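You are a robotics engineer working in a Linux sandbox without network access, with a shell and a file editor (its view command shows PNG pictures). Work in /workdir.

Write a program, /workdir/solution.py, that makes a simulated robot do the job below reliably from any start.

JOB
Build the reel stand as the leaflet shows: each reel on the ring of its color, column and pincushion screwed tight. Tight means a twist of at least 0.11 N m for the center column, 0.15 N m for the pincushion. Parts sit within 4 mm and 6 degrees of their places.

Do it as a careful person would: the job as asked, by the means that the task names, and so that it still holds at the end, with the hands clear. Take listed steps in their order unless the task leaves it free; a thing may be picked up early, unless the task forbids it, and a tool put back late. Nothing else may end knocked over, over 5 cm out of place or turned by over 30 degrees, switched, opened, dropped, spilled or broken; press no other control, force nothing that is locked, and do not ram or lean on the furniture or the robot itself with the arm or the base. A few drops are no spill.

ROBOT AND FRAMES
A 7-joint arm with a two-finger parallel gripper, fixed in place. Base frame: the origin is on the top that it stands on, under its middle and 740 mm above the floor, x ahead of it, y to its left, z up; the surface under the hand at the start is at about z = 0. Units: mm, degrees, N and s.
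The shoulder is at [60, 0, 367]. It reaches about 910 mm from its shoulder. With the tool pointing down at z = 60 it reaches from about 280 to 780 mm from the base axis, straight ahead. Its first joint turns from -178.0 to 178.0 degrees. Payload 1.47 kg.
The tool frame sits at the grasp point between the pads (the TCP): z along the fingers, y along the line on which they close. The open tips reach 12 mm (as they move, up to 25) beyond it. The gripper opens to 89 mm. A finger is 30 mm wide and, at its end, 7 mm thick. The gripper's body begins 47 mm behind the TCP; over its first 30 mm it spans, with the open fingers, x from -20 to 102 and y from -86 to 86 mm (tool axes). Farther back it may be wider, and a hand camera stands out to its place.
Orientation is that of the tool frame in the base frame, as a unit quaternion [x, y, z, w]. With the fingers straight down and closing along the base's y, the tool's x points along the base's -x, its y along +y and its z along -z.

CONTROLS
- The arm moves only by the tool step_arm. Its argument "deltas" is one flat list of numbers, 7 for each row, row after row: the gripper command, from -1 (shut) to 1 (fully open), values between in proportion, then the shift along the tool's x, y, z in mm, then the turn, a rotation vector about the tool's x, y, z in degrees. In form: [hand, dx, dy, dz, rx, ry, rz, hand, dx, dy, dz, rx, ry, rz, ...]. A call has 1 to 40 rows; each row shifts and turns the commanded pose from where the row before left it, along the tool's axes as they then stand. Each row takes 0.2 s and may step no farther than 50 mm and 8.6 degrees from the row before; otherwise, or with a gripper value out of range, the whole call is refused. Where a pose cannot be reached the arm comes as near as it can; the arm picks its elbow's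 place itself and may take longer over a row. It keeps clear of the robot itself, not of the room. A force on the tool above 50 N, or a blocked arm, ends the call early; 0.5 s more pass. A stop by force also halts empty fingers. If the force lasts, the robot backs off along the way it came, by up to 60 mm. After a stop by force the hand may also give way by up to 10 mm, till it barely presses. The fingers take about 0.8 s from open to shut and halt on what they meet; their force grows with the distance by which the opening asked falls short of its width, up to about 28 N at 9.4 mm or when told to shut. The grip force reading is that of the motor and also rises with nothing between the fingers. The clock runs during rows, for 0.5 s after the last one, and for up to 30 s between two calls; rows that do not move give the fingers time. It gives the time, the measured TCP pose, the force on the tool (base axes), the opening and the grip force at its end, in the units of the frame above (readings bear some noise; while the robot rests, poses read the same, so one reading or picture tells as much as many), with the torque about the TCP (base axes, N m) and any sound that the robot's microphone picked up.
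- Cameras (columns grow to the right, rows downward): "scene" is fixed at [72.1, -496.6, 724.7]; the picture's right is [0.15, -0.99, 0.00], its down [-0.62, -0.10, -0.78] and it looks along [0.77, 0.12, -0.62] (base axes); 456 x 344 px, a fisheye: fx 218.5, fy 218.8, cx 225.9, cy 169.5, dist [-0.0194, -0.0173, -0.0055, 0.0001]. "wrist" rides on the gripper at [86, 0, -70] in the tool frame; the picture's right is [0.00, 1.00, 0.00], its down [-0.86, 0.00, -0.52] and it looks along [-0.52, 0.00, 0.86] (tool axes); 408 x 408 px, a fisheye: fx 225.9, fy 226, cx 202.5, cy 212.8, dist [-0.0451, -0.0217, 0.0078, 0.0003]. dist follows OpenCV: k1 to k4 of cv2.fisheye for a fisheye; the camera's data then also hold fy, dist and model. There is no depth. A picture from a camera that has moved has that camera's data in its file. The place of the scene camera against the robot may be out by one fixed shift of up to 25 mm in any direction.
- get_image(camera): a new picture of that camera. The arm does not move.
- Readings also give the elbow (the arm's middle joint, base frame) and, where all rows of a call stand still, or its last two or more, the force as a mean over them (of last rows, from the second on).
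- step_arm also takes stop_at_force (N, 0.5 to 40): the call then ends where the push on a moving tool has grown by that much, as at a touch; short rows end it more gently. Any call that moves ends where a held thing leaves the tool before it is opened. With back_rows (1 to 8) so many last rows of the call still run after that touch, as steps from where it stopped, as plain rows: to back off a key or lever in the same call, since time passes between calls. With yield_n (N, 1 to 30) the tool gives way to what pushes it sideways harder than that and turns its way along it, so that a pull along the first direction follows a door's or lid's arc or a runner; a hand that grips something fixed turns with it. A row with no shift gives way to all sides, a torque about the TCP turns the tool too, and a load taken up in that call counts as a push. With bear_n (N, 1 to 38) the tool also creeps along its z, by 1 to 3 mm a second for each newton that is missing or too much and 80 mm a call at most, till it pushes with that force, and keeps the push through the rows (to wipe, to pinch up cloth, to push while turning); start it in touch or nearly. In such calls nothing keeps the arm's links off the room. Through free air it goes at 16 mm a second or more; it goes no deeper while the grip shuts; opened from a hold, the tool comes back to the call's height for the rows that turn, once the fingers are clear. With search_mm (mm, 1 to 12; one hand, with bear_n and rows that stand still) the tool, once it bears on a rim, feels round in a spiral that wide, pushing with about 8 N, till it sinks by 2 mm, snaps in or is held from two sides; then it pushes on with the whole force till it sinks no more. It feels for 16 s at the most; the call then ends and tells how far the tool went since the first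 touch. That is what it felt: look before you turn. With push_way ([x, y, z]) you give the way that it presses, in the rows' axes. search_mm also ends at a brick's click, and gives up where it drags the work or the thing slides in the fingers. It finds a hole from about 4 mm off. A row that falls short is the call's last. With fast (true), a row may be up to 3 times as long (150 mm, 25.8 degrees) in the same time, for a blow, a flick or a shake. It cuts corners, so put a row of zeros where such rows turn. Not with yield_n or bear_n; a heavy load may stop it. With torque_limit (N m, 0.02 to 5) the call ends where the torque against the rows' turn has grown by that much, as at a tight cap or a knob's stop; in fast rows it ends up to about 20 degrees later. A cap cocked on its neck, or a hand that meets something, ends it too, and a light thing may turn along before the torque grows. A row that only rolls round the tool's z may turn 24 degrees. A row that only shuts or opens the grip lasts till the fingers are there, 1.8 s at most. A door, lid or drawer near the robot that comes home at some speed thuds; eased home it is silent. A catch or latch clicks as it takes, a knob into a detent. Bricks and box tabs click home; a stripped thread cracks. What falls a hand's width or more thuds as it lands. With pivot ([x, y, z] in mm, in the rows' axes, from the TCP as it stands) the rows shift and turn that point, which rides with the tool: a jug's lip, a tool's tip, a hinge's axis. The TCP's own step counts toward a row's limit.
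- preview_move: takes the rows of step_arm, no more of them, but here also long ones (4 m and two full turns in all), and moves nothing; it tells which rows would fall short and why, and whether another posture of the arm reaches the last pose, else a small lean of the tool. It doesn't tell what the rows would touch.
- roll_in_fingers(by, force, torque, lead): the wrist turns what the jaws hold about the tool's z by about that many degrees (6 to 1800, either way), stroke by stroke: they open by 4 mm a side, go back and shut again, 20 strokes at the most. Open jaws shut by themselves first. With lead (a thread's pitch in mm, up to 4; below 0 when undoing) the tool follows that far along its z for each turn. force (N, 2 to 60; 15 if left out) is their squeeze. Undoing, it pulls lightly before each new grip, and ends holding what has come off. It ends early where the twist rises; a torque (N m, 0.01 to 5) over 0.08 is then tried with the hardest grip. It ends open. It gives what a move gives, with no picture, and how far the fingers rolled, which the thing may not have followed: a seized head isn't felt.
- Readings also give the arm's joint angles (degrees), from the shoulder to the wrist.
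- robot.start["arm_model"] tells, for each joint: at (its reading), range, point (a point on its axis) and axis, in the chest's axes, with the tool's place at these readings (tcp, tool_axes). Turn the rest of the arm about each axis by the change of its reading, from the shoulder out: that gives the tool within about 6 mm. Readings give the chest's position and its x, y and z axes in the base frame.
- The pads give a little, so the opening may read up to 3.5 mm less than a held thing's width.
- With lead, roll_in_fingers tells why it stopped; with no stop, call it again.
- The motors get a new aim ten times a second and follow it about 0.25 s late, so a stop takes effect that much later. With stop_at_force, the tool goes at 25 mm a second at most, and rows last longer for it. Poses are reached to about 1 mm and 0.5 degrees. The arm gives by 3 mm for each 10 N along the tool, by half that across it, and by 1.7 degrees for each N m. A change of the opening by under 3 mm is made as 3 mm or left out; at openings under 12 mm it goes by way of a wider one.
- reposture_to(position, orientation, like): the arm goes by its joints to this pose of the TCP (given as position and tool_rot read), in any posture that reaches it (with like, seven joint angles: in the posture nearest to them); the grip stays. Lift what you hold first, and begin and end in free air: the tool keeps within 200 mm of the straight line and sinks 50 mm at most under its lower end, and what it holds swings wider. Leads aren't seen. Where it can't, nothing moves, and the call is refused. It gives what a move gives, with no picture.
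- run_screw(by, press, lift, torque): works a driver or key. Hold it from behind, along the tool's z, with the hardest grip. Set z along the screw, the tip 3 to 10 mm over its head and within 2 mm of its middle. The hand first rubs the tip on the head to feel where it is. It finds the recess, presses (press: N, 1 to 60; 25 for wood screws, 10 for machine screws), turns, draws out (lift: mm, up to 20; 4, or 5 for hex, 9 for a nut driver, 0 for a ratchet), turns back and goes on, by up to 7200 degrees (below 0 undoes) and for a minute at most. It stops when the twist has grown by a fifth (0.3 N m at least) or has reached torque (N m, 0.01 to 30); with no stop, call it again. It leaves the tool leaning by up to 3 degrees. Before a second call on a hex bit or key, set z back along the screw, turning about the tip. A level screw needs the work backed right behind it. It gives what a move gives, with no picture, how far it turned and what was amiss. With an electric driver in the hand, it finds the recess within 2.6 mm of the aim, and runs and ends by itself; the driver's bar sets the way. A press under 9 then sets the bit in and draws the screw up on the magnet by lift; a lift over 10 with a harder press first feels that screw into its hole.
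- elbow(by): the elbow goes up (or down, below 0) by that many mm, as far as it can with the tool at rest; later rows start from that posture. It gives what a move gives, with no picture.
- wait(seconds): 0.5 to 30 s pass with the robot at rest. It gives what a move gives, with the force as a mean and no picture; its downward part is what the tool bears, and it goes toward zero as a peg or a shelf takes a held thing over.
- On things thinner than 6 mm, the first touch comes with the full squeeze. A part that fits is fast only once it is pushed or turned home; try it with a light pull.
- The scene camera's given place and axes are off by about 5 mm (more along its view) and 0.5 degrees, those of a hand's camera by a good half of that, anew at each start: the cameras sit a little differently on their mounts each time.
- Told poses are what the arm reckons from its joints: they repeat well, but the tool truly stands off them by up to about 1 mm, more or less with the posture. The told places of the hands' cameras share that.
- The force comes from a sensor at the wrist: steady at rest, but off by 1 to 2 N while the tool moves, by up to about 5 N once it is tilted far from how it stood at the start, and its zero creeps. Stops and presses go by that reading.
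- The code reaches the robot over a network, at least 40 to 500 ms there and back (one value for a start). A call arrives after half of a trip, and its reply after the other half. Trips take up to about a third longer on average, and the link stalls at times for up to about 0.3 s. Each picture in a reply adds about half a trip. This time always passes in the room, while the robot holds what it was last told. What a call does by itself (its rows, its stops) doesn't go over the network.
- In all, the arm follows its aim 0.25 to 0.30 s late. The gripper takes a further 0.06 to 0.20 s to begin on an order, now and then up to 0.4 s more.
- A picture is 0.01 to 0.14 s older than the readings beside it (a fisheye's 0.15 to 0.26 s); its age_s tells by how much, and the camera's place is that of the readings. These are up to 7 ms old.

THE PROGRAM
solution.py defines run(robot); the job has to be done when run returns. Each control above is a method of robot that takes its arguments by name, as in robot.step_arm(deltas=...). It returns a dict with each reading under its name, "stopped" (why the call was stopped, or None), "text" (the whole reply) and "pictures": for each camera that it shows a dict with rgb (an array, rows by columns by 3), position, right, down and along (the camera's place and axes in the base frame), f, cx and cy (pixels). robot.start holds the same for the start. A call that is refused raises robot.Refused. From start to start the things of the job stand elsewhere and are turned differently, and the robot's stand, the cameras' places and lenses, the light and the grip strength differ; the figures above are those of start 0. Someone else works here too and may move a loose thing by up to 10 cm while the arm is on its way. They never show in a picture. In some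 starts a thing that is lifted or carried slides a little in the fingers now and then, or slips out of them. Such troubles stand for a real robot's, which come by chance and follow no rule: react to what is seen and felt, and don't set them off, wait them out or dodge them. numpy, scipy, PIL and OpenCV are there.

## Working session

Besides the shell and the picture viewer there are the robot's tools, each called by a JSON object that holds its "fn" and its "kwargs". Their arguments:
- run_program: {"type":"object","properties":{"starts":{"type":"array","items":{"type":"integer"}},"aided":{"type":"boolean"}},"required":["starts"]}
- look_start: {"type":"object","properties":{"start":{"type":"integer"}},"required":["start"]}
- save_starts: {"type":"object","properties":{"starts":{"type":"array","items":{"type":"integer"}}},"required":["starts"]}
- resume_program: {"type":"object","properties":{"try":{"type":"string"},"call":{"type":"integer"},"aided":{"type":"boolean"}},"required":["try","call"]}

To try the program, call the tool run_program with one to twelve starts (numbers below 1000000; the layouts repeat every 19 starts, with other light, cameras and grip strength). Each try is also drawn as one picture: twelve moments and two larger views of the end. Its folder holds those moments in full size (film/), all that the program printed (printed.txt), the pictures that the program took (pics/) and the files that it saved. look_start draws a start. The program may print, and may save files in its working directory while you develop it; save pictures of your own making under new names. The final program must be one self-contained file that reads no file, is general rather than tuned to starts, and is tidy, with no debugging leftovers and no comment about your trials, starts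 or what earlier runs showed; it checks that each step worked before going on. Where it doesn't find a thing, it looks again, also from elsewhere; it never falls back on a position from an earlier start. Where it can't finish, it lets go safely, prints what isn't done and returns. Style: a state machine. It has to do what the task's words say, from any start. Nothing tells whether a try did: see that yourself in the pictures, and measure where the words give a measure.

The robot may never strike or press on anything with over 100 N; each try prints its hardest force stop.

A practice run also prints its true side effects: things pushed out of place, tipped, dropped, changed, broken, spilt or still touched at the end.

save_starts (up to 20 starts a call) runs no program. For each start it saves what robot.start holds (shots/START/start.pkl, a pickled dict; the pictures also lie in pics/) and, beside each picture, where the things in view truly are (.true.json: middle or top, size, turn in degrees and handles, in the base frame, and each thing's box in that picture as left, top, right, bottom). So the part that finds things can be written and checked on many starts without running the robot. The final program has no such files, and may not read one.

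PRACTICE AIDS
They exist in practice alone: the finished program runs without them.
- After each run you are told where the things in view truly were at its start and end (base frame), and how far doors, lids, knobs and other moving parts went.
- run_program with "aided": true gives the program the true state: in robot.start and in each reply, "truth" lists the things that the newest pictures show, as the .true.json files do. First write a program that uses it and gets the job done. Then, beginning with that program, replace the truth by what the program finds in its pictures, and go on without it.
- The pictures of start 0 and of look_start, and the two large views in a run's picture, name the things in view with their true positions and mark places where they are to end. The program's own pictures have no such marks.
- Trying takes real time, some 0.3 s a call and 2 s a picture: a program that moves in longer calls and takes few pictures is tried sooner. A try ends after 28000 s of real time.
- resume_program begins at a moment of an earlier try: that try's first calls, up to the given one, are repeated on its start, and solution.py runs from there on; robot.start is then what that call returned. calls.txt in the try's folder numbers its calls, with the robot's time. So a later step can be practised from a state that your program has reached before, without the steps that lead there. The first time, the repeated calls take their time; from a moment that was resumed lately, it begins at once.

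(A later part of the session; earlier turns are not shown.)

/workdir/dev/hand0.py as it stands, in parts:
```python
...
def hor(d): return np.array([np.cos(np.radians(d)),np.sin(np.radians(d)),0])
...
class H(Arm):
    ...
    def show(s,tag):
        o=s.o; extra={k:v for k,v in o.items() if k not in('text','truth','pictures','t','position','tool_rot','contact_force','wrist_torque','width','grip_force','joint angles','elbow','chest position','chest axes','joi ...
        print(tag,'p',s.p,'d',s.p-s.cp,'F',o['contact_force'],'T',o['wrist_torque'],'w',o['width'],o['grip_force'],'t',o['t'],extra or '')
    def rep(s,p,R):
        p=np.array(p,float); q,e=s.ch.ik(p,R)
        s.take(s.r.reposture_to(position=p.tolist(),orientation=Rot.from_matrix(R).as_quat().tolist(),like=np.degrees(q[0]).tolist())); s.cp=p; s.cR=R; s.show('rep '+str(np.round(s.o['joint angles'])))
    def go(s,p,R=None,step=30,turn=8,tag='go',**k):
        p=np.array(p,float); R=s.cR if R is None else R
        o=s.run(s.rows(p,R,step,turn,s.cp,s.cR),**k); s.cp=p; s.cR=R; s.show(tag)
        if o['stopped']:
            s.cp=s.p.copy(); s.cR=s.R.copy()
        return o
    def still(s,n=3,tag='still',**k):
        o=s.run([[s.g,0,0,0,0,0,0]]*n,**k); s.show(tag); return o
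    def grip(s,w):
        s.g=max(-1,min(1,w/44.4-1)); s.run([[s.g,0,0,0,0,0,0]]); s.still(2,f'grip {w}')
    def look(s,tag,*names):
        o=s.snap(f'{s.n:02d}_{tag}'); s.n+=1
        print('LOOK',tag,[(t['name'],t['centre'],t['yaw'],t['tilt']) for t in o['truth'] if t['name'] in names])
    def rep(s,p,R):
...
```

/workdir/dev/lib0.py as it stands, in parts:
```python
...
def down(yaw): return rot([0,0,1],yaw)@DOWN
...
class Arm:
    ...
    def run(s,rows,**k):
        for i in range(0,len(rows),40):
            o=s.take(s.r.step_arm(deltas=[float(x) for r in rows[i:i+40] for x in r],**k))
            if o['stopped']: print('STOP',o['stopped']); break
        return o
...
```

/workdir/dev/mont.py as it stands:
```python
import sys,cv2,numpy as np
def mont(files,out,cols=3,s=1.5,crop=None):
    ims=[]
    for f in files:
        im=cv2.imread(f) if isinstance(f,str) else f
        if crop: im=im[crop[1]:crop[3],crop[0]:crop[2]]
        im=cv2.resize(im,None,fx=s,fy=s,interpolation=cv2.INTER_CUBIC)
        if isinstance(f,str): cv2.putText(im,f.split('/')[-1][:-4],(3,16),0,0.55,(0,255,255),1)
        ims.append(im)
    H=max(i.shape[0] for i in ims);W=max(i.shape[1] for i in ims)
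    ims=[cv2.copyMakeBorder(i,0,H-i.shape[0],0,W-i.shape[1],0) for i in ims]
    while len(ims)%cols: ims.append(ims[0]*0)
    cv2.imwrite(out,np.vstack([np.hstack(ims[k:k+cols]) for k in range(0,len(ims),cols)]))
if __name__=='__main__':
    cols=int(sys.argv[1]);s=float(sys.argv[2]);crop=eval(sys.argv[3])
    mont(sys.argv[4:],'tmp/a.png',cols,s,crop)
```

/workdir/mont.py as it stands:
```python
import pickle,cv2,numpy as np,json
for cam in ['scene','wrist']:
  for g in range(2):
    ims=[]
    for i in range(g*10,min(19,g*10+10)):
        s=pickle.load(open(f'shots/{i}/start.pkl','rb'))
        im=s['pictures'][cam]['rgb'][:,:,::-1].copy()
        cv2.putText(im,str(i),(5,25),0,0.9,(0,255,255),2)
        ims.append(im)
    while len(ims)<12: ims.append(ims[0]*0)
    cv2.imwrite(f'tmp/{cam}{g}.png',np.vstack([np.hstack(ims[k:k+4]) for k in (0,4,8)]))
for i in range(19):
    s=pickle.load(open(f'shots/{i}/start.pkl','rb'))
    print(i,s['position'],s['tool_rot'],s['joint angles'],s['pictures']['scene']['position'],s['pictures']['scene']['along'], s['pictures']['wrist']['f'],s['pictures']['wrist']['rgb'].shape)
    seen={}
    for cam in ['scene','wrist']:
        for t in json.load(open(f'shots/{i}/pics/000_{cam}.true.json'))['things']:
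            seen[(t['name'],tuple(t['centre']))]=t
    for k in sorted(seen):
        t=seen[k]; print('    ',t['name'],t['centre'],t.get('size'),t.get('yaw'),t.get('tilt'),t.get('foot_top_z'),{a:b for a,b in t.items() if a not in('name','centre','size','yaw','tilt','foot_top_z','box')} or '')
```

View /workdir/tmp/a.png

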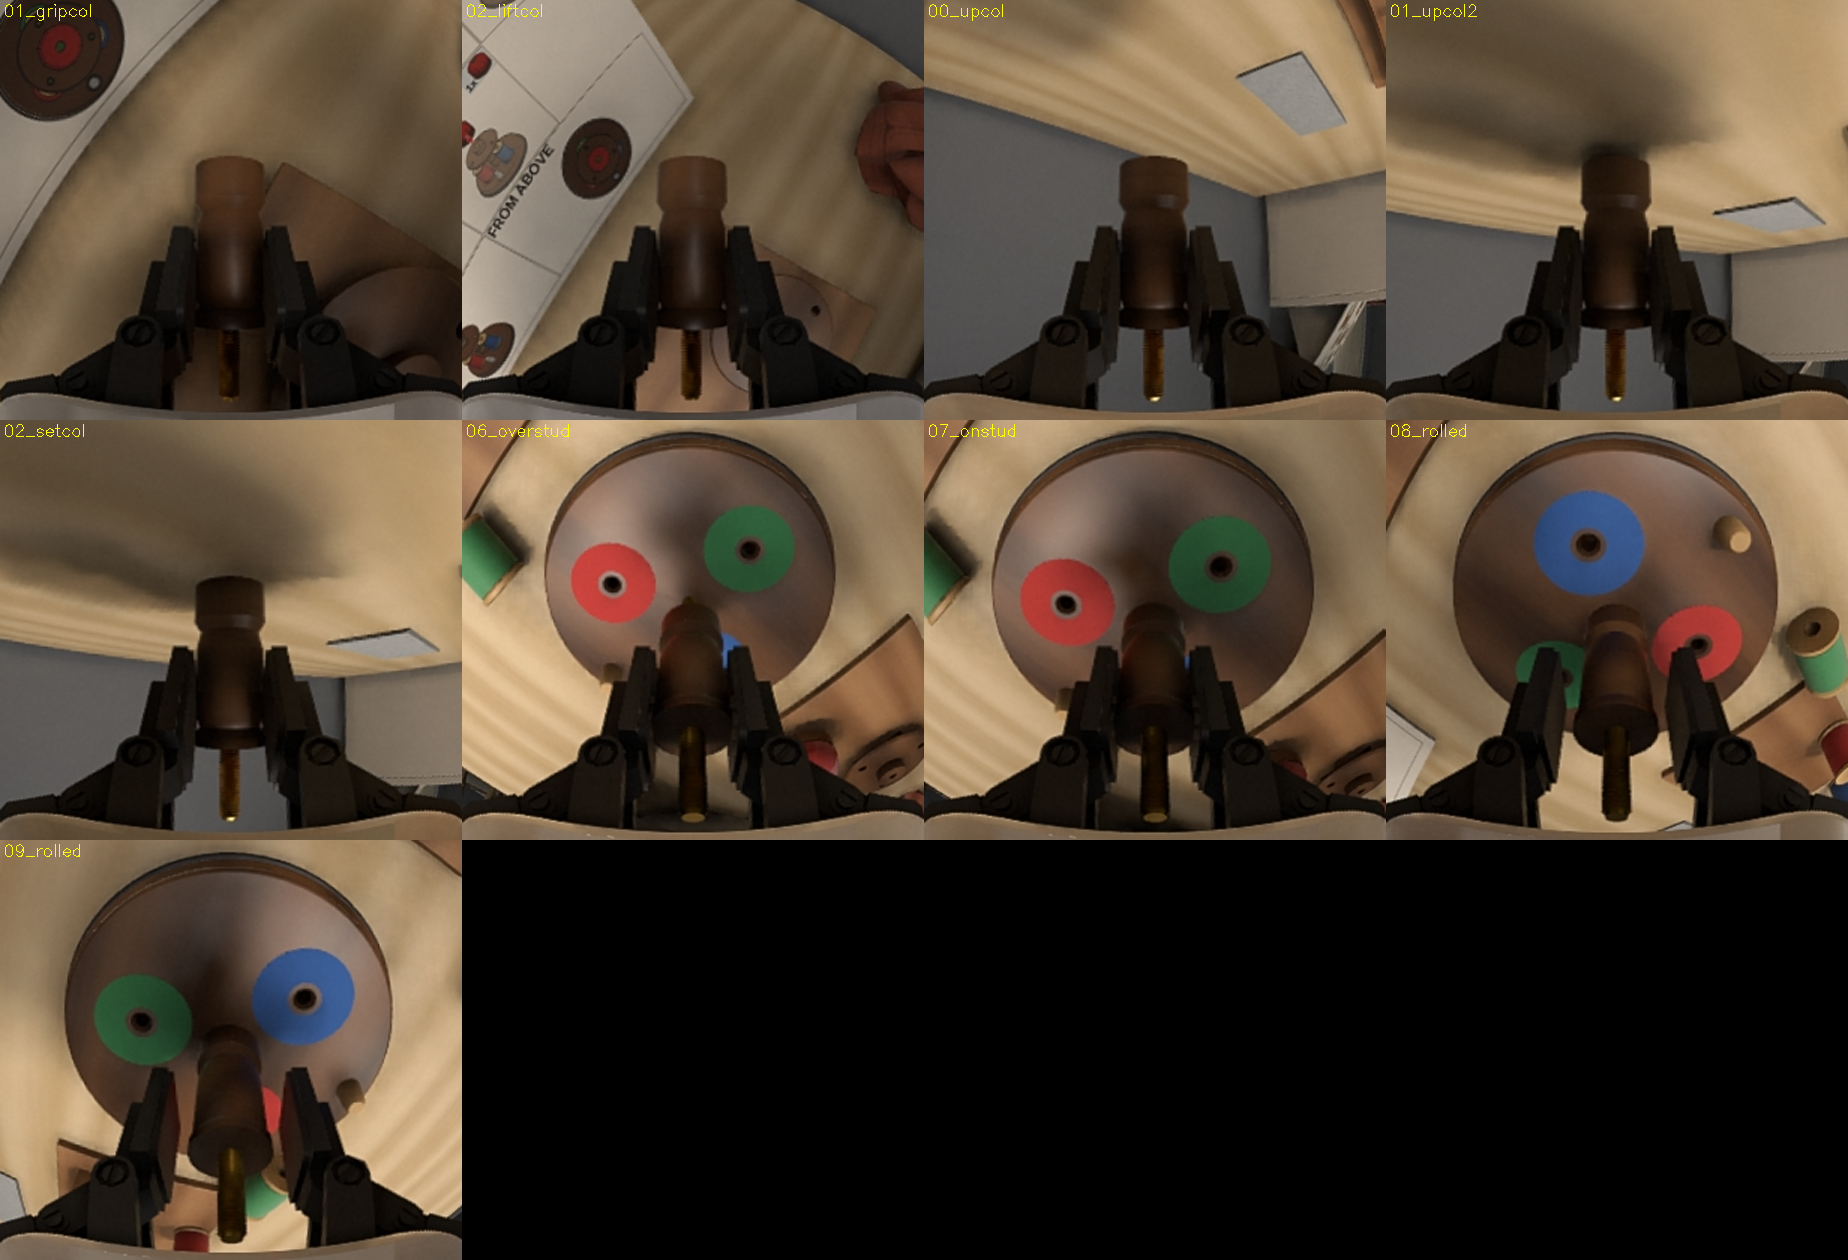

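```bash
cd /workdir; sed -i "s/extra or '')/str({k:str(v)[:150] for k,v in extra.items() if not k.startswith('stopped in') and k!='mean force'} or ''))/; s/if o\['stopped'\]: print('STOP',o\['stopped'\]); break/if o['stopped']: break/" dev/hand0.py dev/lib0.py; cat dev/lib0.py dev/kin0.py dev/hand0.py > solution.py; cat >> solution.py <<'E'
def run(robot):
    h=H(robot); h.g=0; F=np.array([280,280,0.])
    h.go(h.p+Z*100)
    for k,(y,a,err) in enumerate([(460,0,0),(510,120,1.5),(560,240,3)]):
        R=down(180); p=np.array([330,y,95.]); h.grip(26)
        h.rep(p+Z*100,R); h.go(p+Z*40); h.look('prerod'); h.go(p,step=5,stop_at_force=5); h.grip(0); h.look('griprod')
        h.go(p+Z*35,step=5,stop_at_force=10); h.go(p+Z*130); h.look('heldrod','brass rod')
        t=F+41*hor(a)+Z*(26+87)+err*hor(a+30); R=down(a if a else 180)
        h.rep(t+Z*110,R); h.go(t+Z*6); h.look('overhole','brass rod')
        h.go(t-Z*22,step=1,stop_at_force=4); h.still(); h.look('inhole','brass rod')
        if h.p[2]>106:
            h.still(5,'search',bear_n=10,search_mm=5); print(h.o['text']); h.cp=h.p.copy(); h.look('searched','brass rod')
        h.still(8,'bear',bear_n=15); h.cp=h.p.copy(); h.look('pushed','brass rod')
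        h.go(h.cp+Z*5,step=.5,stop_at_force=3,tag='pull'); h.go(h.cp-Z*8,step=1,stop_at_force=5)
        h.grip(26); h.go(h.cp+Z*100); h.look('released','brass rod')
E
```

```text
(no output)
```

{"fn": "resume_program", "kwargs": {"try": "008_start35", "call": 48, "aided": true}}

```text
start 35: the program ran to its end; ended at 280 s after 82 calls; force stops 0; side effects: none; picture: runs/009_start35/film.png
truly, at the start (base frame, mm): brass rod middle [330.0, 560.0, 52.0], turned 90.0 degrees; cotton reel middle [232.0, 499.0, 31.0], turned 123.0 degrees; brass rod middle [330.0, 510.0, 52.0], turned 90.0 degrees; cotton reel middle [210.0, 386.0, 17.0], turned 172.0 degrees; brass rod middle [330.0, 460.0, 52.0], turned 90.0 degrees; cotton reel middle [257.0, 640.0, 23.0], turned 167.0 degrees; top plate middle [293.0, -3.0, 26.0], turned -88.0 degrees; thimble middle [219.0, 45.0, 19.0], turned 92.0 degrees; center column middle [377.0, -7.0, 21.0], turned -148.0 degrees; pincushion middle [245.0, 111.0, 31.0], turned 92.0 degrees; stand foot middle [280.0, 280.0, 21.0], turned -90.0 degrees; reel board middle [290.0, 510.0, 16.0], turned -90.0 degrees
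truly, at the end (base frame, mm): brass rod middle [256.0, 261.0, 29.0], turned 171.0 degrees; cotton reel middle [232.0, 499.0, 31.0], turned 123.0 degrees; brass rod middle [258.0, 318.0, 54.0], turned 30.0 degrees; cotton reel middle [210.0, 386.0, 17.0], turned 172.0 degrees; brass rod middle [323.0, 280.0, 54.0], turned 91.0 degrees; cotton reel middle [257.0, 640.0, 23.0], turned 167.0 degrees; top plate middle [292.0, -3.0, 26.0], turned -89.0 degrees; center column middle [280.0, 280.0, 71.0], turned 132.0 degrees; pincushion middle [245.0, 111.0, 31.0], turned 92.0 degrees; stand foot middle [280.0, 280.0, 21.0], turned -90.0 degrees; top parts board middle [292.0, 42.0, 9.0], turned -88.0 degrees; reel board middle [290.0, 510.0, 16.0], turned -90.0 degrees; stand leaflet middle [567.0, 49.0, 133.0], turned -91.0 degrees
112.9] d [ 0.2  0.  21.9] F [0.0, 0.0, 0.6] T [0.0, 0.0, 0.01] w 6.1 26.8 t 251.7 {'stopped': "stopped in row 9: the force on the tool changed by as much as was asked; the commanded pose now lies on the row's line, as far along as the tool got"}
still p [259.8 241.5 112.9] d [0.1 0.  0. ] F [-0.1, -0.2, 0.4] T [0.02, 0.0, 0.0] w 6.1 26.7 t 253.0 
LOOK inhole [('brass rod', [259.0, 240.0, 70.0], 150.0, 0), ('brass rod', [258.0, 317.0, 54.0], 30.0, 5), ('brass rod', [323.0, 280.0, 54.0], 91.0, 3)]
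search p [255.9 239.5 110.7] d [-3.8 -2.  -2.2] F [2.2, -1.3, 8.8] T [-0.13, -0.17, 0.01] w 6.1 26.9 t 270.6 {'the tool went since the first touch': '[-4.7, -3.1, -1.9]'}
t: 270.6
position: [255.9, 239.5, 110.7]
tool_rot: [0.867, 0.499, 0.005, 0.001]
contact_force: [2.2, -1.3, 8.8]
mean force: [0.46, 0.37, 8.01]
wrist_torque: [-0.13, -0.17, 0.01]
width: 6.1
grip_force: 26.9
joint angles: [48.9, 0.2, 1.8, 162.1, -1.3, 17.2, -7.9]
elbow: [93.9, 42.0, 660.1]
joints allow a turn about the tool's z of: [180.0, -160.0]
the tool went since the first touch: [-4.7, -3.1, -1.9]
chest position: [0.0, -0.2, 367.1]
chest axes: [[1.0, 0.0, 0.0001], [0.0, 1.0, 0.0001], [-0.0001, -0.0001, 1.0]]
LOOK searched [('brass rod', [255.0, 237.0, 69.0], 154.0, 4), ('brass rod', [258.0, 318.0, 54.0], 30.0, 5), ('brass rod', [323.0, 280.0, 54.0], 91.0, 3)]
bear p [256.8 241.5 109.9] d [ 0.9  2.  -0.8] F [2.1, -0.2, 14.6] T [-0.14, -0.1, 0.01] w 6.1 26.6 t 273.1 
LOOK pushed [('brass rod', [256.0, 238.0, 69.0], 154.0, 6), ('brass rod', [258.0, 318.0, 54.0], 30.0, 5), ('brass rod', [323.0, 280.0, 54.0], 91.0, 3)]
pull p [256.1 241.1 110. ] d [-0.7 -0.4 -4.9] F [0.0, 0.4, -0.2] T [-0.04, 0.0, 0.01] w 6.1 26.9 t 274.5 {'stopped': "stopped in row 2: the force on the tool changed by as much as was asked; the commanded pose now lies on the row's line, as far along as the tool got"}
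go p [256.3 241.2 109.9] d [0.2 0.1 7.9] F [0.0, 0.2, 0.7] T [-0.05, 0.02, 0.0] w 6.1 27.1 t 275.9 {'stopped': "stopped in row 4: the force on the tool changed by as much as was asked; the commanded pose now lies on the row's line, as far along as the tool got"}
grip 26 p [256.4 241.2 109.9] d [0.1 0.  0. ] F [0.1, 0.2, 0.3] T [-0.02, 0.01, 0.01] w 25.8 0.0 t 278.3 
go p [255.5 241.2 210.1] d [-0.8  0.   0.2] F [0.6, 0.4, 0.3] T [-0.04, 0.08, 0.01] w 25.8 0.0 t 279.8 
LOOK released [('brass rod', [256.0, 261.0, 29.0], 171.0, 90), ('brass rod', [258.0, 318.0, 54.0], 30.0, 5), ('brass rod', [323.0, 280.0, 54.0], 91.0, 3)]
```

```bash
cd /workdir; grep -vE "^(t|position|tool_rot|contact_force|mean force|wrist_torque|width|grip_force|joint angles|elbow|chest.*):|^rep|   ik" runs/009_start35/printed.txt | cut -c1-250 | sed "s/'brass rod', //g;s/the force on the tool changed.*//"; tail -1 runs/009_start35/calls.txt
```

```text
go p [280.1 279.4 183.9] d [0.5 0.  0.5] F [0.7, 0.4, -0.2] T [-0.05, 0.1, 0.0] w 44.5 0.0 t 159.5 
grip 26 p [280.  279.3 183.6] d [ 0.4 -0.1  0.2] F [0.3, 0.1, -0.4] T [-0.01, 0.05, 0.0] w 25.5 0.1 t 161.9 
go p [330.7 459.9 135.3] d [ 0.7 -0.1  0.3] F [0.4, 0.2, 0.5] T [-0.02, 0.05, 0.0] w 25.5 0.2 t 165.2 
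LOOK prerod []
go p [330.3 459.7  94.8] d [ 0.3 -0.3 -0.2] F [0.4, 0.0, 0.1] T [0.0, 0.05, 0.01] w 25.5 0.0 t 167.8 
grip 0 p [330.3 459.7  94.8] d [ 0.3 -0.3 -0.2] F [0.4, -0.1, 0.1] T [0.02, 0.05, 0.0] w 6.1 27.3 t 170.2 
LOOK griprod []
go p [330.2 459.7 130.2] d [ 0.2 -0.3  0.2] F [0.4, -0.1, -0.1] T [0.02, 0.05, 0.01] w 6.1 26.4 t 172.6 
go p [330.  459.5 225.4] d [ 0.  -0.5  0.4] F [0.1, -0.1, -0.1] T [0.03, 0.01, 0.01] w 6.1 26.9 t 174.2 
LOOK heldrod [([330.0, 560.0, 52.0], 90.0, 0), ([330.0, 510.0, 52.0], 90.0, 0), ([329.0, 460.0, 182.0], 90.0, 0)]
go p [321.1 280.6 119.2] d [0.1 0.6 0.2] F [0.4, 0.0, 0.0] T [0.0, 0.06, 0.01] w 6.1 27.0 t 178.3 
LOOK overhole [([330.0, 560.0, 52.0], 90.0, 0), ([330.0, 510.0, 52.0], 90.0, 0), ([320.0, 280.0, 76.0], 90.0, 0)]
go p [321.3 280.4  96.8] d [0.3 0.4 5.8] F [0.2, -0.5, 0.5] T [-0.05, 0.04, 0.01] w 6.1 27.1 t 184.3 {'stopped': "stopped in row 26: 
still p [321.4 280.4  96.8] d [0.1 0.  0. ] F [0.1, -0.5, 0.4] T [-0.03, 0.06, 0.01] w 6.1 26.8 t 185.6 
LOOK inhole [([330.0, 560.0, 52.0], 90.0, 0), ([330.0, 510.0, 52.0], 90.0, 0), ([321.0, 280.0, 54.0], 90.0, 0)]
bear p [324.1 281.5  95.3] d [ 2.8  1.1 -1.5] F [0.5, -3.9, 14.4] T [-0.28, 0.07, 0.02] w 6.1 27.0 t 188.2 
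LOOK pushed [([330.0, 560.0, 52.0], 90.0, 0), ([330.0, 510.0, 52.0], 90.0, 0), ([323.0, 281.0, 53.0], 91.0, 3)]
pull p [324.1 281.   95.4] d [ 0.  -0.5 -4.9] F [0.5, -0.5, 0.9] T [-0.06, 0.08, 0.01] w 6.1 27.3 t 189.5 {'stopped': "stopped in row 2: 
go p [324.2 281.   95.4] d [0.1 0.  8. ] F [0.3, -0.4, 0.7] T [-0.05, 0.06, 0.01] w 6.1 26.6 t 190.8 {'stopped': "stopped in row 3: 
grip 26 p [323.7 280.1  95.3] d [-0.5 -0.9 -0.1] F [0.5, 0.0, 0.1] T [-0.01, 0.07, 0.0] w 25.8 0.1 t 194.0 
go p [324.2 280.2 195.6] d [ 0.  -0.8  0.2] F [0.3, -0.1, 0.6] T [0.03, 0.04, 0.02] w 25.8 0.1 t 195.5 
LOOK released [([330.0, 560.0, 52.0], 90.0, 0), ([330.0, 510.0, 52.0], 90.0, 0), ([323.0, 280.0, 54.0], 91.0, 3)]
grip 26 p [324.3 280.5 195.4] d [ 0.1 -0.5  0. ] F [0.3, 0.1, 0.0] T [-0.02, 0.05, 0.01] w 25.8 0.0 t 197.8 
go p [330.2 510.2 135.9] d [0.2 0.2 0.9] F [0.3, 0.3, 0.5] T [-0.01, 0.04, 0.0] w 25.8 0.1 t 200.6 
LOOK prerod []
go p [330.1 509.8  94.8] d [ 0.1 -0.2 -0.2] F [0.2, 0.0, 0.3] T [0.01, 0.03, 0.01] w 25.8 0.0 t 203.2 
grip 0 p [329.8 510.1  95. ] d [-0.2  0.1  0. ] F [0.4, 0.3, 0.2] T [-0.03, 0.05, 0.0] w 6.1 26.4 t 205.6 
LOOK griprod []
go p [329.9 510.  129.9] d [-0.1  0.  -0.1] F [0.2, 0.3, -0.3] T [-0.03, 0.02, 0.0] w 6.1 27.2 t 207.9 
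go p [329.9 509.1 225.8] d [-0.1 -0.9  0.8] F [0.3, 0.0, -0.1] T [0.0, 0.05, 0.0] w 6.1 27.4 t 209.4 
LOOK heldrod [([330.0, 560.0, 52.0], 90.0, 0), ([330.0, 509.0, 182.0], 90.0, 0), ([323.0, 280.0, 54.0], 91.0, 3)]
go p [257.7 316.5 119.3] d [-0.5  0.2  0.3] F [-0.2, 0.3, 0.0] T [-0.03, -0.02, 0.01] w 6.1 27.2 t 213.3 
LOOK overhole [([330.0, 560.0, 52.0], 90.0, 0), ([258.0, 317.0, 75.0], 30.0, 0), ([323.0, 280.0, 54.0], 91.0, 3)]
go p [258.6 316.1  97. ] d [ 0.4 -0.2  6. ] F [0.2, -0.1, 0.7] T [0.0, 0.03, 0.01] w 6.1 26.9 t 219.2 {'stopped': "stopped in row 25: 
still p [258.6 316.1  97. ] d [0. 0. 0.] F [0.3, 0.0, 0.6] T [-0.04, 0.04, 0.01] w 6.1 27.1 t 220.5 
LOOK inhole [([330.0, 560.0, 52.0], 90.0, 0), ([259.0, 316.0, 54.0], 30.0, 1), ([323.0, 280.0, 54.0], 91.0, 3)]
bear p [258.8 317.5  95.8] d [ 0.2  1.4 -1.2] F [-2.2, -2.1, 14.6] T [-0.21, 0.26, 0.01] w 6.1 26.8 t 223.0 
LOOK pushed [([330.0, 560.0, 52.0], 90.0, 0), ([259.0, 317.0, 53.0], 30.0, 3), ([323.0, 280.0, 54.0], 91.0, 3)]
pull p [258.3 317.   95.9] d [-0.5 -0.5 -4.9] F [0.0, -0.1, 1.1] T [-0.01, 0.03, 0.0] w 6.1 26.4 t 224.4 {'stopped': "stopped in row 2: 
go p [258.  316.8  95.9] d [-0.3 -0.2  8. ] F [0.1, 0.1, 0.3] T [-0.02, 0.04, 0.01] w 6.1 27.0 t 226.0 {'stopped': "stopped in row 5: 
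grip 26 p [258.  316.7  95.8] d [ 0.  -0.1 -0.1] F [0.3, 0.1, 0.0] T [0.0, 0.04, 0.01] w 25.8 0.1 t 228.3 
go p [258.1 316.1 195.6] d [ 0.1 -0.7 -0.3] F [0.3, 0.5, 0.0] T [-0.05, 0.04, 0.01] w 25.8 0.1 t 229.9 
LOOK released [([330.0, 560.0, 52.0], 90.0, 0), ([258.0, 317.0, 54.0], 30.0, 5), ([323.0, 280.0, 54.0], 91.0, 3)]
grip 26 p [258.1 316.4 195.6] d [ 0.1 -0.4 -0.3] F [0.3, 0.2, 0.2] T [-0.02, 0.04, 0.0] w 25.8 0.0 t 232.1 
go p [330.2 560.6 135.6] d [0.2 0.6 0.6] F [0.1, 0.3, 0.2] T [-0.02, 0.01, 0.01] w 25.8 0.0 t 235.3 
LOOK prerod []
go p [330.5 560.2  94.8] d [ 0.5  0.2 -0.2] F [0.1, 0.2, 0.0] T [-0.02, 0.01, 0.0] w 25.8 0.0 t 237.8 
grip 0 p [330.4 560.3  94.8] d [ 0.4  0.3 -0.2] F [0.1, 0.2, 0.0] T [-0.01, 0.01, 0.01] w 6.1 26.3 t 240.2 
LOOK griprod []
go p [329.8 559.8 130.3] d [-0.2 -0.2  0.3] F [0.1, 0.1, 0.0] T [-0.01, 0.01, 0.01] w 6.1 27.0 t 242.6 
go p [330.  559.7 224.8] d [ 0.  -0.3 -0.2] F [0.4, 0.4, -0.2] T [-0.05, 0.05, 0.0] w 6.1 26.8 t 244.1 
LOOK heldrod [([329.0, 560.0, 182.0], 90.0, 0), ([258.0, 317.0, 54.0], 30.0, 5), ([323.0, 280.0, 54.0], 91.0, 3)]
go p [259.4 241.2 118.7] d [-0.1 -0.3 -0.3] F [0.5, 0.1, -0.3] T [-0.01, 0.07, 0.0] w 6.1 27.0 t 249.1 
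LOOK overhole [([259.0, 240.0, 76.0], 150.0, 0), ([258.0, 317.0, 54.0], 30.0, 5), ([323.0, 280.0, 54.0], 91.0, 3)]
go p [259.7 241.5 112.9] d [ 0.2  0.  21.9] F [0.0, 0.0, 0.6] T [0.0, 0.0, 0.01] w 6.1 26.8 t 251.7 {'stopped': "stopped in row 9: 
still p [259.8 241.5 112.9] d [0.1 0.  0. ] F [-0.1, -0.2, 0.4] T [0.02, 0.0, 0.0] w 6.1 26.7 t 253.0 
LOOK inhole [([259.0, 240.0, 70.0], 150.0, 0), ([258.0, 317.0, 54.0], 30.0, 5), ([323.0, 280.0, 54.0], 91.0, 3)]
search p [255.9 239.5 110.7] d [-3.8 -2.  -2.2] F [2.2, -1.3, 8.8] T [-0.13, -0.17, 0.01] w 6.1 26.9 t 270.6 {'the tool went since the first touch': '[-4.7, -3.1, -1.9]'}
joints allow a turn about the tool's z of: [180.0, -160.0]
the tool went since the first touch: [-4.7, -3.1, -1.9]
LOOK searched [([255.0, 237.0, 69.0], 154.0, 4), ([258.0, 318.0, 54.0], 30.0, 5), ([323.0, 280.0, 54.0], 91.0, 3)]
bear p [256.8 241.5 109.9] d [ 0.9  2.  -0.8] F [2.1, -0.2, 14.6] T [-0.14, -0.1, 0.01] w 6.1 26.6 t 273.1 
LOOK pushed [([256.0, 238.0, 69.0], 154.0, 6), ([258.0, 318.0, 54.0], 30.0, 5), ([323.0, 280.0, 54.0], 91.0, 3)]
pull p [256.1 241.1 110. ] d [-0.7 -0.4 -4.9] F [0.0, 0.4, -0.2] T [-0.04, 0.0, 0.01] w 6.1 26.9 t 274.5 {'stopped': "stopped in row 2: 
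go p [256.3 241.2 109.9] d [0.2 0.1 7.9] F [0.0, 0.2, 0.7] T [-0.05, 0.02, 0.0] w 6.1 27.1 t 275.9 {'stopped': "stopped in row 4: 
grip 26 p [256.4 241.2 109.9] d [0.1 0.  0. ] F [0.1, 0.2, 0.3] T [-0.02, 0.01, 0.01] w 25.8 0.0 t 278.3 
go p [255.5 241.2 210.1] d [-0.8  0.   0.2] F [0.6, 0.4, 0.3] T [-0.04, 0.08, 0.01] w 25.8 0.0 t 279.8 
LOOK released [([256.0, 261.0, 29.0], 171.0, 90), ([258.0, 318.0, 54.0], 30.0, 5), ([323.0, 280.0, 54.0], 91.0, 3)]
130 280.0 s get_image
```

```bash
cd /workdir; cat dev/lib0.py dev/kin0.py dev/hand0.py > solution.py; cat >> solution.py <<'E'
def run(robot):
    h=H(robot); h.g=0; F=np.array([280,280,0.])
    h.go(h.p+Z*100)
    def move(tag,name,p,R,t,R2,w,under,lift=130,rel=None):
        h.grip(w); h.rep(p+Z*lift,R); h.go(p-R[:,2]*40); h.look('pre'+tag); h.go(p,step=5,stop_at_force=5); h.grip(0); h.look('grip'+tag)
        h.go(p+Z*35,step=5,stop_at_force=10); h.go(p+Z*lift); h.look('held'+tag,name)
        h.rep(t+Z*(under+70),R2); h.go(t+Z*(under+4)); h.look('over'+tag,name)
        h.go(t-Z*4,step=1,stop_at_force=3); h.look('in'+tag,name,'brass rod')
        if rel: return
        h.grip(w); h.go(h.cp+Z*60,step=10);h.look('released'+tag,name,'brass rod')
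    for k,(y,a) in enumerate([(460,0),(510,120),(560,240)]):
        move('rod','brass rod',np.array([330,y,95.]),down(180),F+41*hor(a)+Z*97,down(a+180 if a<200 else 240),26,16)
    move('red','cotton reel',np.array([232,499,8+50.]),down(270),F+41*hor(120)+Z*76,down(300),52,71)
    move('blue','cotton reel',np.array([257,640,50.]),down(270),F+41*hor(240)+Z*76,down(240),52,71)
    move('thimble','thimble',np.array([219,45,8+30.]),down(192),F+65*hor(180)+Z*60,down(180),36,15,lift=110)
    for yaw in (180,270,120):
        R=down(yaw); h.rep(F+Z*170+R[:,0]*20,R); h.look('stand','brass rod','thimble')
E
```

```text
(no output)
```

{"fn": "resume_program", "kwargs": {"try": "008_start35", "call": 48, "aided": true}}

```text
start 35: the program ran to its end; ended at 369 s after 147 calls; force stops 0; side effects: none; picture: runs/010_start35/film.png
truly, at the start (base frame, mm): brass rod middle [330.0, 560.0, 52.0], turned 90.0 degrees; cotton reel middle [232.0, 499.0, 31.0], turned 123.0 degrees; brass rod middle [330.0, 510.0, 52.0], turned 90.0 degrees; cotton reel middle [210.0, 386.0, 17.0], turned 172.0 degrees; brass rod middle [330.0, 460.0, 52.0], turned 90.0 degrees; cotton reel middle [257.0, 640.0, 23.0], turned 167.0 degrees; top plate middle [293.0, -3.0, 26.0], turned -88.0 degrees; thimble middle [219.0, 45.0, 19.0], turned 92.0 degrees; center column middle [377.0, -7.0, 21.0], turned -148.0 degrees; pincushion middle [245.0, 111.0, 31.0], turned 92.0 degrees; stand foot middle [280.0, 280.0, 21.0], turned -90.0 degrees; reel board middle [290.0, 510.0, 16.0], turned -90.0 degrees
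truly, at the end (base frame, mm): brass rod middle [253.0, 286.0, 29.0], turned -171.0 degrees; cotton reel middle [267.0, 309.0, 106.0], turned 175.0 degrees; cotton reel middle [210.0, 386.0, 17.0], turned 172.0 degrees; brass rod middle [321.0, 280.0, 54.0], turned 90.0 degrees; cotton reel middle [262.0, 239.0, 53.0], turned 134.0 degrees; top plate middle [292.0, -3.0, 26.0], turned -89.0 degrees; thimble middle [236.0, 290.0, 37.0], turned 25.0 degrees; center column middle [280.0, 280.0, 71.0], turned 132.0 degrees; pincushion middle [245.0, 111.0, 31.0], turned 92.0 degrees; stand foot middle [280.0, 280.0, 21.0], turned -90.0 degrees; top parts board middle [292.0, 42.0, 9.0], turned -88.0 degrees; reel board middle [290.0, 510.0, 16.0], turned -90.0 degrees; stand leaflet middle [567.0, 49.0, 133.0], turned -91.0 degrees; small neck band middle [450.0, 598.0, 2.0], its own corners [[415.0, 518.0, 1.0], [481.0, 518.0, 1.0], [484.0, 519.0, 2.0], [417.0, 518.0, 3.0]], 56% lying open
159.5   0.   26.5  61. ]
go p [222.5 283.  152.9] d [7.5 3.  7.9] F [0.2, 0.4, 0.2] T [-0.05, 0.03, 0.0] w 17.9 27.9 t 343.5 {'out of reach, approached as far as the arm can': 'row 7 (row 7: joint 1 at its end (1 is at the shoulder); short by 12.0 mm and 3.0 degrees)'}
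[175.4, -75.4, -87.7, 139.5, 98.5, -79.6, -44.8]
rep [175. -75. -88. 140.  98. -80. -45.] p [222.5 283.  152.9] d [7.5 3.  7.9] F [0.2, 0.4, 0.2] T [-0.05, 0.03, 0.0] w 17.9 27.9 t 343.5 {'out of reach, approached as far as the arm can': 'row 7 (row 7: joint 1 at its end (1 is at the shoulder); short by 12.0 mm and 3.0 degrees)'}
go p [224.1 283.2 143.3] d [ 9.1  3.2 64.3] F [0.4, 0.2, 0.0] T [-0.02, 0.07, 0.0] w 17.9 28.1 t 344.4 {'out of reach, approached as far as the arm can': 'row 1 (row 1: joint 1 at its end (1 is at the shoulder); short by 12.0 mm and 1.0 degrees)'}
LOOK overthimble [('thimble', [225.0, 284.0, 124.0], 78.0, 3)]
go p [225.9 282.7 120.2] d [10.9  2.7 64.2] F [0.3, 0.2, 0.1] T [-0.01, 0.05, 0.0] w 17.9 28.0 t 350.1 
LOOK inthimble [('brass rod', [321.0, 280.0, 54.0], 90.0, 0), ('thimble', [227.0, 283.0, 101.0], 77.0, 3)]
grip 36 p [225.9 282.7 120.3] d [10.9  2.7 64.3] F [0.2, 0.3, 0.2] T [-0.03, 0.03, 0.0] w 36.1 0.0 t 352.9 
go p [223.1 281.4 180. ] d [ 8.1  1.4 64. ] F [0.3, 0.1, 0.4] T [0.0, 0.05, -0.01] w 36.1 0.1 t 354.8 
LOOK releasedthimble [('brass rod', [253.0, 286.0, 29.0], -171.0, 90), ('brass rod', [321.0, 280.0, 54.0], 90.0, 0), ('thimble', [236.0, 290.0, 37.0], 25.0, 0)]
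   ik [ 49.4  -2.2   0.  149.2  -0.   33.   49.4] [0.] 2
rep [ 51.  -2.  -2. 149.   0.  33.  49.] p [300.  279.4 169.3] d [ 0.  -0.6 -0.7] F [0.0, 0.3, 0.3] T [-0.03, 0.0, -0.01] w 36.1 0.0 t 359.5 
LOOK stand [('brass rod', [253.0, 286.0, 29.0], -171.0, 90), ('brass rod', [257.0, 318.0, 53.0], -150.0, 6), ('brass rod', [321.0, 280.0, 54.0], 90.0, 0)]
   ik [ 53.7  -1.7   0.  148.5  -0.   33.1 -36.3] [0.] 2
rep [ 54.  -2.   0. 148.  -0.  33. -36.] p [280.1 300.6 170.3] d [0.1 0.6 0.3] F [0.0, 0.4, 0.2] T [-0.04, 0.01, -0.01] w 36.1 0.1 t 363.2 
LOOK stand [('brass rod', [253.0, 286.0, 29.0], -171.0, 90), ('brass rod', [321.0, 280.0, 54.0], 90.0, 0)]
   ik [ 48.8  -5.6   0.  153.1  -0.   32.6 108.8] [0.] 3
rep [ 50.  -6.  -1. 153.  -0.  33. 109.] p [290.6 262.9 170.4] d [0.6 0.2 0.4] F [0.2, 0.4, 0.2] T [-0.05, 0.04, 0.0] w 36.1 0.1 t 369.0 
LOOK stand [('brass rod', [253.0, 286.0, 29.0], -171.0, 90), ('brass rod', [321.0, 280.0, 54.0], 90.0, 0), ('thimble', [236.0, 290.0, 37.0], 25.0, 0)]
```

```bash
cd /workdir; grep -E "^LOOK (in|rel|over|stand)|stopped|REF|grip 0" runs/010_start35/printed.txt | cut -c1-250 | sed "s/'brass rod', //g;s/the force on the tool changed.*//;s/\.0\b//g;s/'cotton reel', /R/g"; tail -1 runs/010_start35/calls.txt
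```

```text
grip 0 p [330.  460.2  95.3] d [0.  0.2 0.3] F [0.3, 0, 0] T [0.01, 0.05, 0.01] w 6.1 26.7 t 170.5 
LOOK overrod [([330, 560, 52], 90, 0), ([330, 510, 52], 90, 0), ([320, 280, 73], 90, 0)]
go p [321.  279.9  97.3] d [ 0.  -0.1  4.3] F [0.3, 0.1, 0.5] T [0.01, 0.05, 0.01] w 6.1 26.4 t 183 {'stopped': "stopped in row 22: 
LOOK inrod [([330, 560, 52], 90, 0), ([330, 510, 52], 90, 0), ([321, 280, 54], 90, 0)]
LOOK releasedrod [([330, 560, 52], 90, 0), ([330, 510, 52], 90, 0), ([321, 280, 54], 90, 0)]
grip 0 p [329.9 510.1  94.7] d [-0.1  0.1 -0.3] F [0.4, 0.1, 0.3] T [0.01, 0.06, 0.01] w 6.1 27.1 t 198.1 
LOOK overrod [([330, 560, 52], 90, 0), ([259, 315, 73], -150, 0), ([321, 280, 54], 90, 0)]
go p [259.3 315.1  96.9] d [-0.2 -0.4  3.9] F [0, 0.3, 0.4] T [0, 0.03, 0] w 6.1 26.8 t 213.1 {'stopped': "stopped in row 22: 
LOOK inrod [([260, 315, 54], -150, 0), ([321, 280, 54], 90, 0)]
LOOK releasedrod [([330, 560, 52], 90, 0), ([257, 317, 54], -150, 5)]
grip 0 p [330.5 560.   95. ] d [0.5 0.  0. ] F [0.2, 0.4, 0.3] T [-0.02, 0.02, 0] w 6.1 27.1 t 230.7 
LOOK overrod [([269, 262, 111], 144, 115), ([257, 317, 54], -150, 5), ([321, 280, 54], 90, 0)]
LOOK inrod [([266, 255, 96], 140, 133), ([257, 317, 54], -150, 5), ([321, 280, 54], 90, 0)]
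LOOK releasedrod [([253, 286, 29], -171, 90), ([257, 317, 54], -150, 5), ([321, 280, 54], 90, 0)]
grip 0 p [232.  499.1  58.6] d [0.  0.1 0.6] F [0, 0.3, 0.6] T [-0.02, 0.02, 0.01] w 33.1 27.9 t 262.1 
LOOK overred [(R[259, 316, 123], 156, 0), (R[210, 386, 17], 172, 90), (R[257, 640, 23], 167, 0)]
go p [259.5 316.1 147.4] d [ 0.   0.6 75.4] F [0.1, 0.2, 0.8] T [-0.01, 0.03, 0.01] w 33.1 27.5 t 271.6 {'stopped': "stopped in row 6: 
LOOK inred [([253, 286, 29], -171, 90), (R[260, 316, 120], 156, 0), ([257, 317, 53], -150, 5), (R[210, 386, 17], 172, 90), (R[257, 640, 23], 167
LOOK releasedred [([253, 286, 29], -171, 90), (R[267, 309, 106], 176, 51), ([257, 318, 53], -150, 6), (R[210, 386, 17], 172, 90), ([321, 280, 54]
grip 0 p [256.8 640.4  50.7] d [-0.2  0.4  0.7] F [0.5, 0.4, 0.6] T [-0.03, 0.05, 0.01] w 33.1 27.7 t 290.1 
LOOK overblue [(R[267, 309, 106], 176, 51), (R[210, 386, 17], 172, 90), (R[259, 243, 124], 133, 0)]
go p [259.3 244.5  82.7] d [-0.2  0.  10.7] F [0.3, 0.3, 0.2] T [-0.02, 0.03, 0] w 33.1 27.4 t 315.1 {'stopped': "stopped in row 31: 
LOOK inblue [([253, 286, 29], -171, 90), (R[267, 309, 106], 176, 51), ([257, 318, 53], -150, 6), (R[210, 386, 17], 172, 90), ([321, 280, 54], 90.
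LOOK releasedblue [(R[267, 309, 106], 175, 51), (R[210, 386, 17], 172, 90), ([321, 280, 54], 90, 0), (R[262, 239, 53], 134, 15)]
grip 0 p [218.9  45.1  38.6] d [-0.1  0.1  0.6] F [0.1, 0.2, 0.3] T [-0.01, 0.02, 0] w 17.9 27.5 t 332.6 
REFUSED it found no way there; nothing moved [335.6 326.8 300.8] [ 78.8 -25.4 -25.  163.3  36.3  -4.7  11.7]
REFUSED it found no way there; nothing moved [215. 280. 145.] [ 61.   -5.9  -0.  159.5   0.   26.5  61. ]
LOOK overthimble [('thimble', [225, 284, 124], 78, 3)]
LOOK inthimble [([321, 280, 54], 90, 0), ('thimble', [227, 283, 101], 77, 3)]
LOOK releasedthimble [([253, 286, 29], -171, 90), ([321, 280, 54], 90, 0), ('thimble', [236, 290, 37], 25, 0)]
LOOK stand [([253, 286, 29], -171, 90), ([257, 318, 53], -150, 6), ([321, 280, 54], 90, 0)]
LOOK stand [([253, 286, 29], -171, 90), ([321, 280, 54], 90, 0)]
LOOK stand [([253, 286, 29], -171, 90), ([321, 280, 54], 90, 0), ('thimble', [236, 290, 37], 25, 0)]
193 369.1 s get_image
```

```bash
cd /workdir; grep -E "ik|^rep|REF|^\[" runs/010_start35/printed.txt | cut -c1-110 | head -40;  python3 dev/mont.py 5 1.2 "(50,80,358,360)" runs/010_start35/{02,03,04,05,09,10,11,14,15,19,20,21,22,31,32}_*.png
```

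```text
   ik [ 59.6  18.5  -0.  110.6  -0.   50.8  59.6] [0.] 1
rep [ 59.  18.   0. 111.   0.  51.  60.] p [329.7 459.7 225.5] d [-0.3 -0.3  0.5] F [0.1, 0.0, -0.2] T [-0.02,
   ik [ 47.   -1.9   0.  145.9  -0.   36.   47. ] [0.] 1
rep [ 50.  -2.  -3. 146.   0.  36.  47.] p [321.2 279.8 183.3] d [ 0.2 -0.2  0.3] F [0.5, 0.2, -0.3] T [-0.02,
   ik [62.1 26.3 -0.  99.  -0.  54.7 62.1] [0.] 1
rep [62. 26.  1. 99. -0. 55. 62.] p [329.7 509.9 224. ] d [-0.3 -0.1 -1. ] F [0.3, 0.0, -0.2] T [0.02, 0.05, 0
   ik [ 57.7  -3.5   0.  147.8  -0.   35.7 -62.3] [0.] 2
rep [ 53.  -4.   4. 148.   1.  36. -63.] p [259.9 316.  183.1] d [0.4 0.5 0.1] F [0.4, 0.2, -0.2] T [-0.01, 0.
   ik [64.3 34.9 -0.  85.3 -0.  59.8 64.3] [0.] 2
rep [64. 35.  0. 85. -0. 60. 64.] p [330.1 560.6 225.4] d [0.1 0.6 0.4] F [0.1, 0.2, 0.0] T [-0.01, 0.01, 0.0]
   ik [ 50.8 -14.4  -0.  159.    0.   35.5  -9.2] [0.] 2
rep [ 49. -14.   2. 159.   1.  35. -10.] p [260.1 244.8 183.5] d [0.6 0.3 0.5] F [1.3, 1.0, 2.0] T [0.16, -0.1
   ik [ 71.   21.1  -0.  113.8  -0.   45.1 -19. ] [0.] 1
rep [ 69.  21.   2. 114.  -1.  45. -18.] p [232.5 498.3 188.1] d [ 0.5 -0.7  0.1] F [0.2, 0.2, 0.2] T [-0.02, 
   ik [ 57.7  -8.4   0.  146.   -0.   42.4 -62.3] [0.] 1
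rep [ 57.  -9.   1. 146.   0.  42. -63.] p [259.7 315.  217.8] d [ 0.2 -0.5  0.8] F [0.2, 0.2, 0.1] T [-0.03, 
   ik [ 72.9  48.8  -0.   69.3  -0.   61.8 -17.1] [0.] 2
rep [ 72.  49.   2.  69.  -2.  62. -16.] p [257.9 639.3 180. ] d [ 0.9 -0.7  0. ] F [0.3, 0.2, 0.0] T [-0.01, 
   ik [ 50.8 -20.1  -0.  156.9   0.   43.3  -9.2] [0.] 2
rep [ 51. -20.  -0. 157.   0.  44. -10.] p [259.2 243.9 216.8] d [-0.3 -0.6 -0.2] F [0.0, 0.4, 0.2] T [-0.04, 
   ik [ 15.8 -70.8  -0.  177.   -0.   59.2   3.8] [158.2] 1
rep [110. -50. -72. 170. 116. -54. -94.] p [218.9  45.2 147.7] d [-0.1  0.2 -0.3] F [0.4, 0.4, 0.2] T [-0.04, 
   ik [ 61.   -5.9  -0.  159.5   0.   26.5  61. ] [0.] 3
REFUSED it found no way there; nothing moved [335.6 326.8 300.8] [ 78.8 -25.4 -25.  163.3  36.3  -4.7  11.7]
[112.5, -29.3, -48.4, 148.1, 104.6, -19.2, -57.3]
REFUSED it found no way there; nothing moved [215. 280. 145.] [ 61.   -5.9  -0.  159.5   0.   26.5  61. ]
[175.4, -75.4, -87.7, 139.5, 98.5, -79.6, -44.8]
rep [175. -75. -88. 140.  98. -80. -45.] p [222.5 283.  152.9] d [7.5 3.  7.9] F [0.2, 0.4, 0.2] T [-0.05, 0.0
   ik [ 49.4  -2.2   0.  149.2  -0.   33.   49.4] [0.] 2
rep [ 51.  -2.  -2. 149.   0.  33.  49.] p [300.  279.4 169.3] d [ 0.  -0.6 -0.7] F [0.0, 0.3, 0.3] T [-0.03, 
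   ik [ 53.7  -1.7   0.  148.5  -0.   33.1 -36.3] [0.] 2
rep [ 54.  -2.   0. 148.  -0.  33. -36.] p [280.1 300.6 170.3] d [0.1 0.6 0.3] F [0.0, 0.4, 0.2] T [-0.04, 0.0
   ik [ 48.8  -5.6   0.  153.1  -0.   32.6 108.8] [0.] 3
rep [ 50.  -6.  -1. 153.  -0.  33. 109.] p [290.6 262.9 170.4] d [0.6 0.2 0.4] F [0.2, 0.4, 0.2] T [-0.05, 0.0
```

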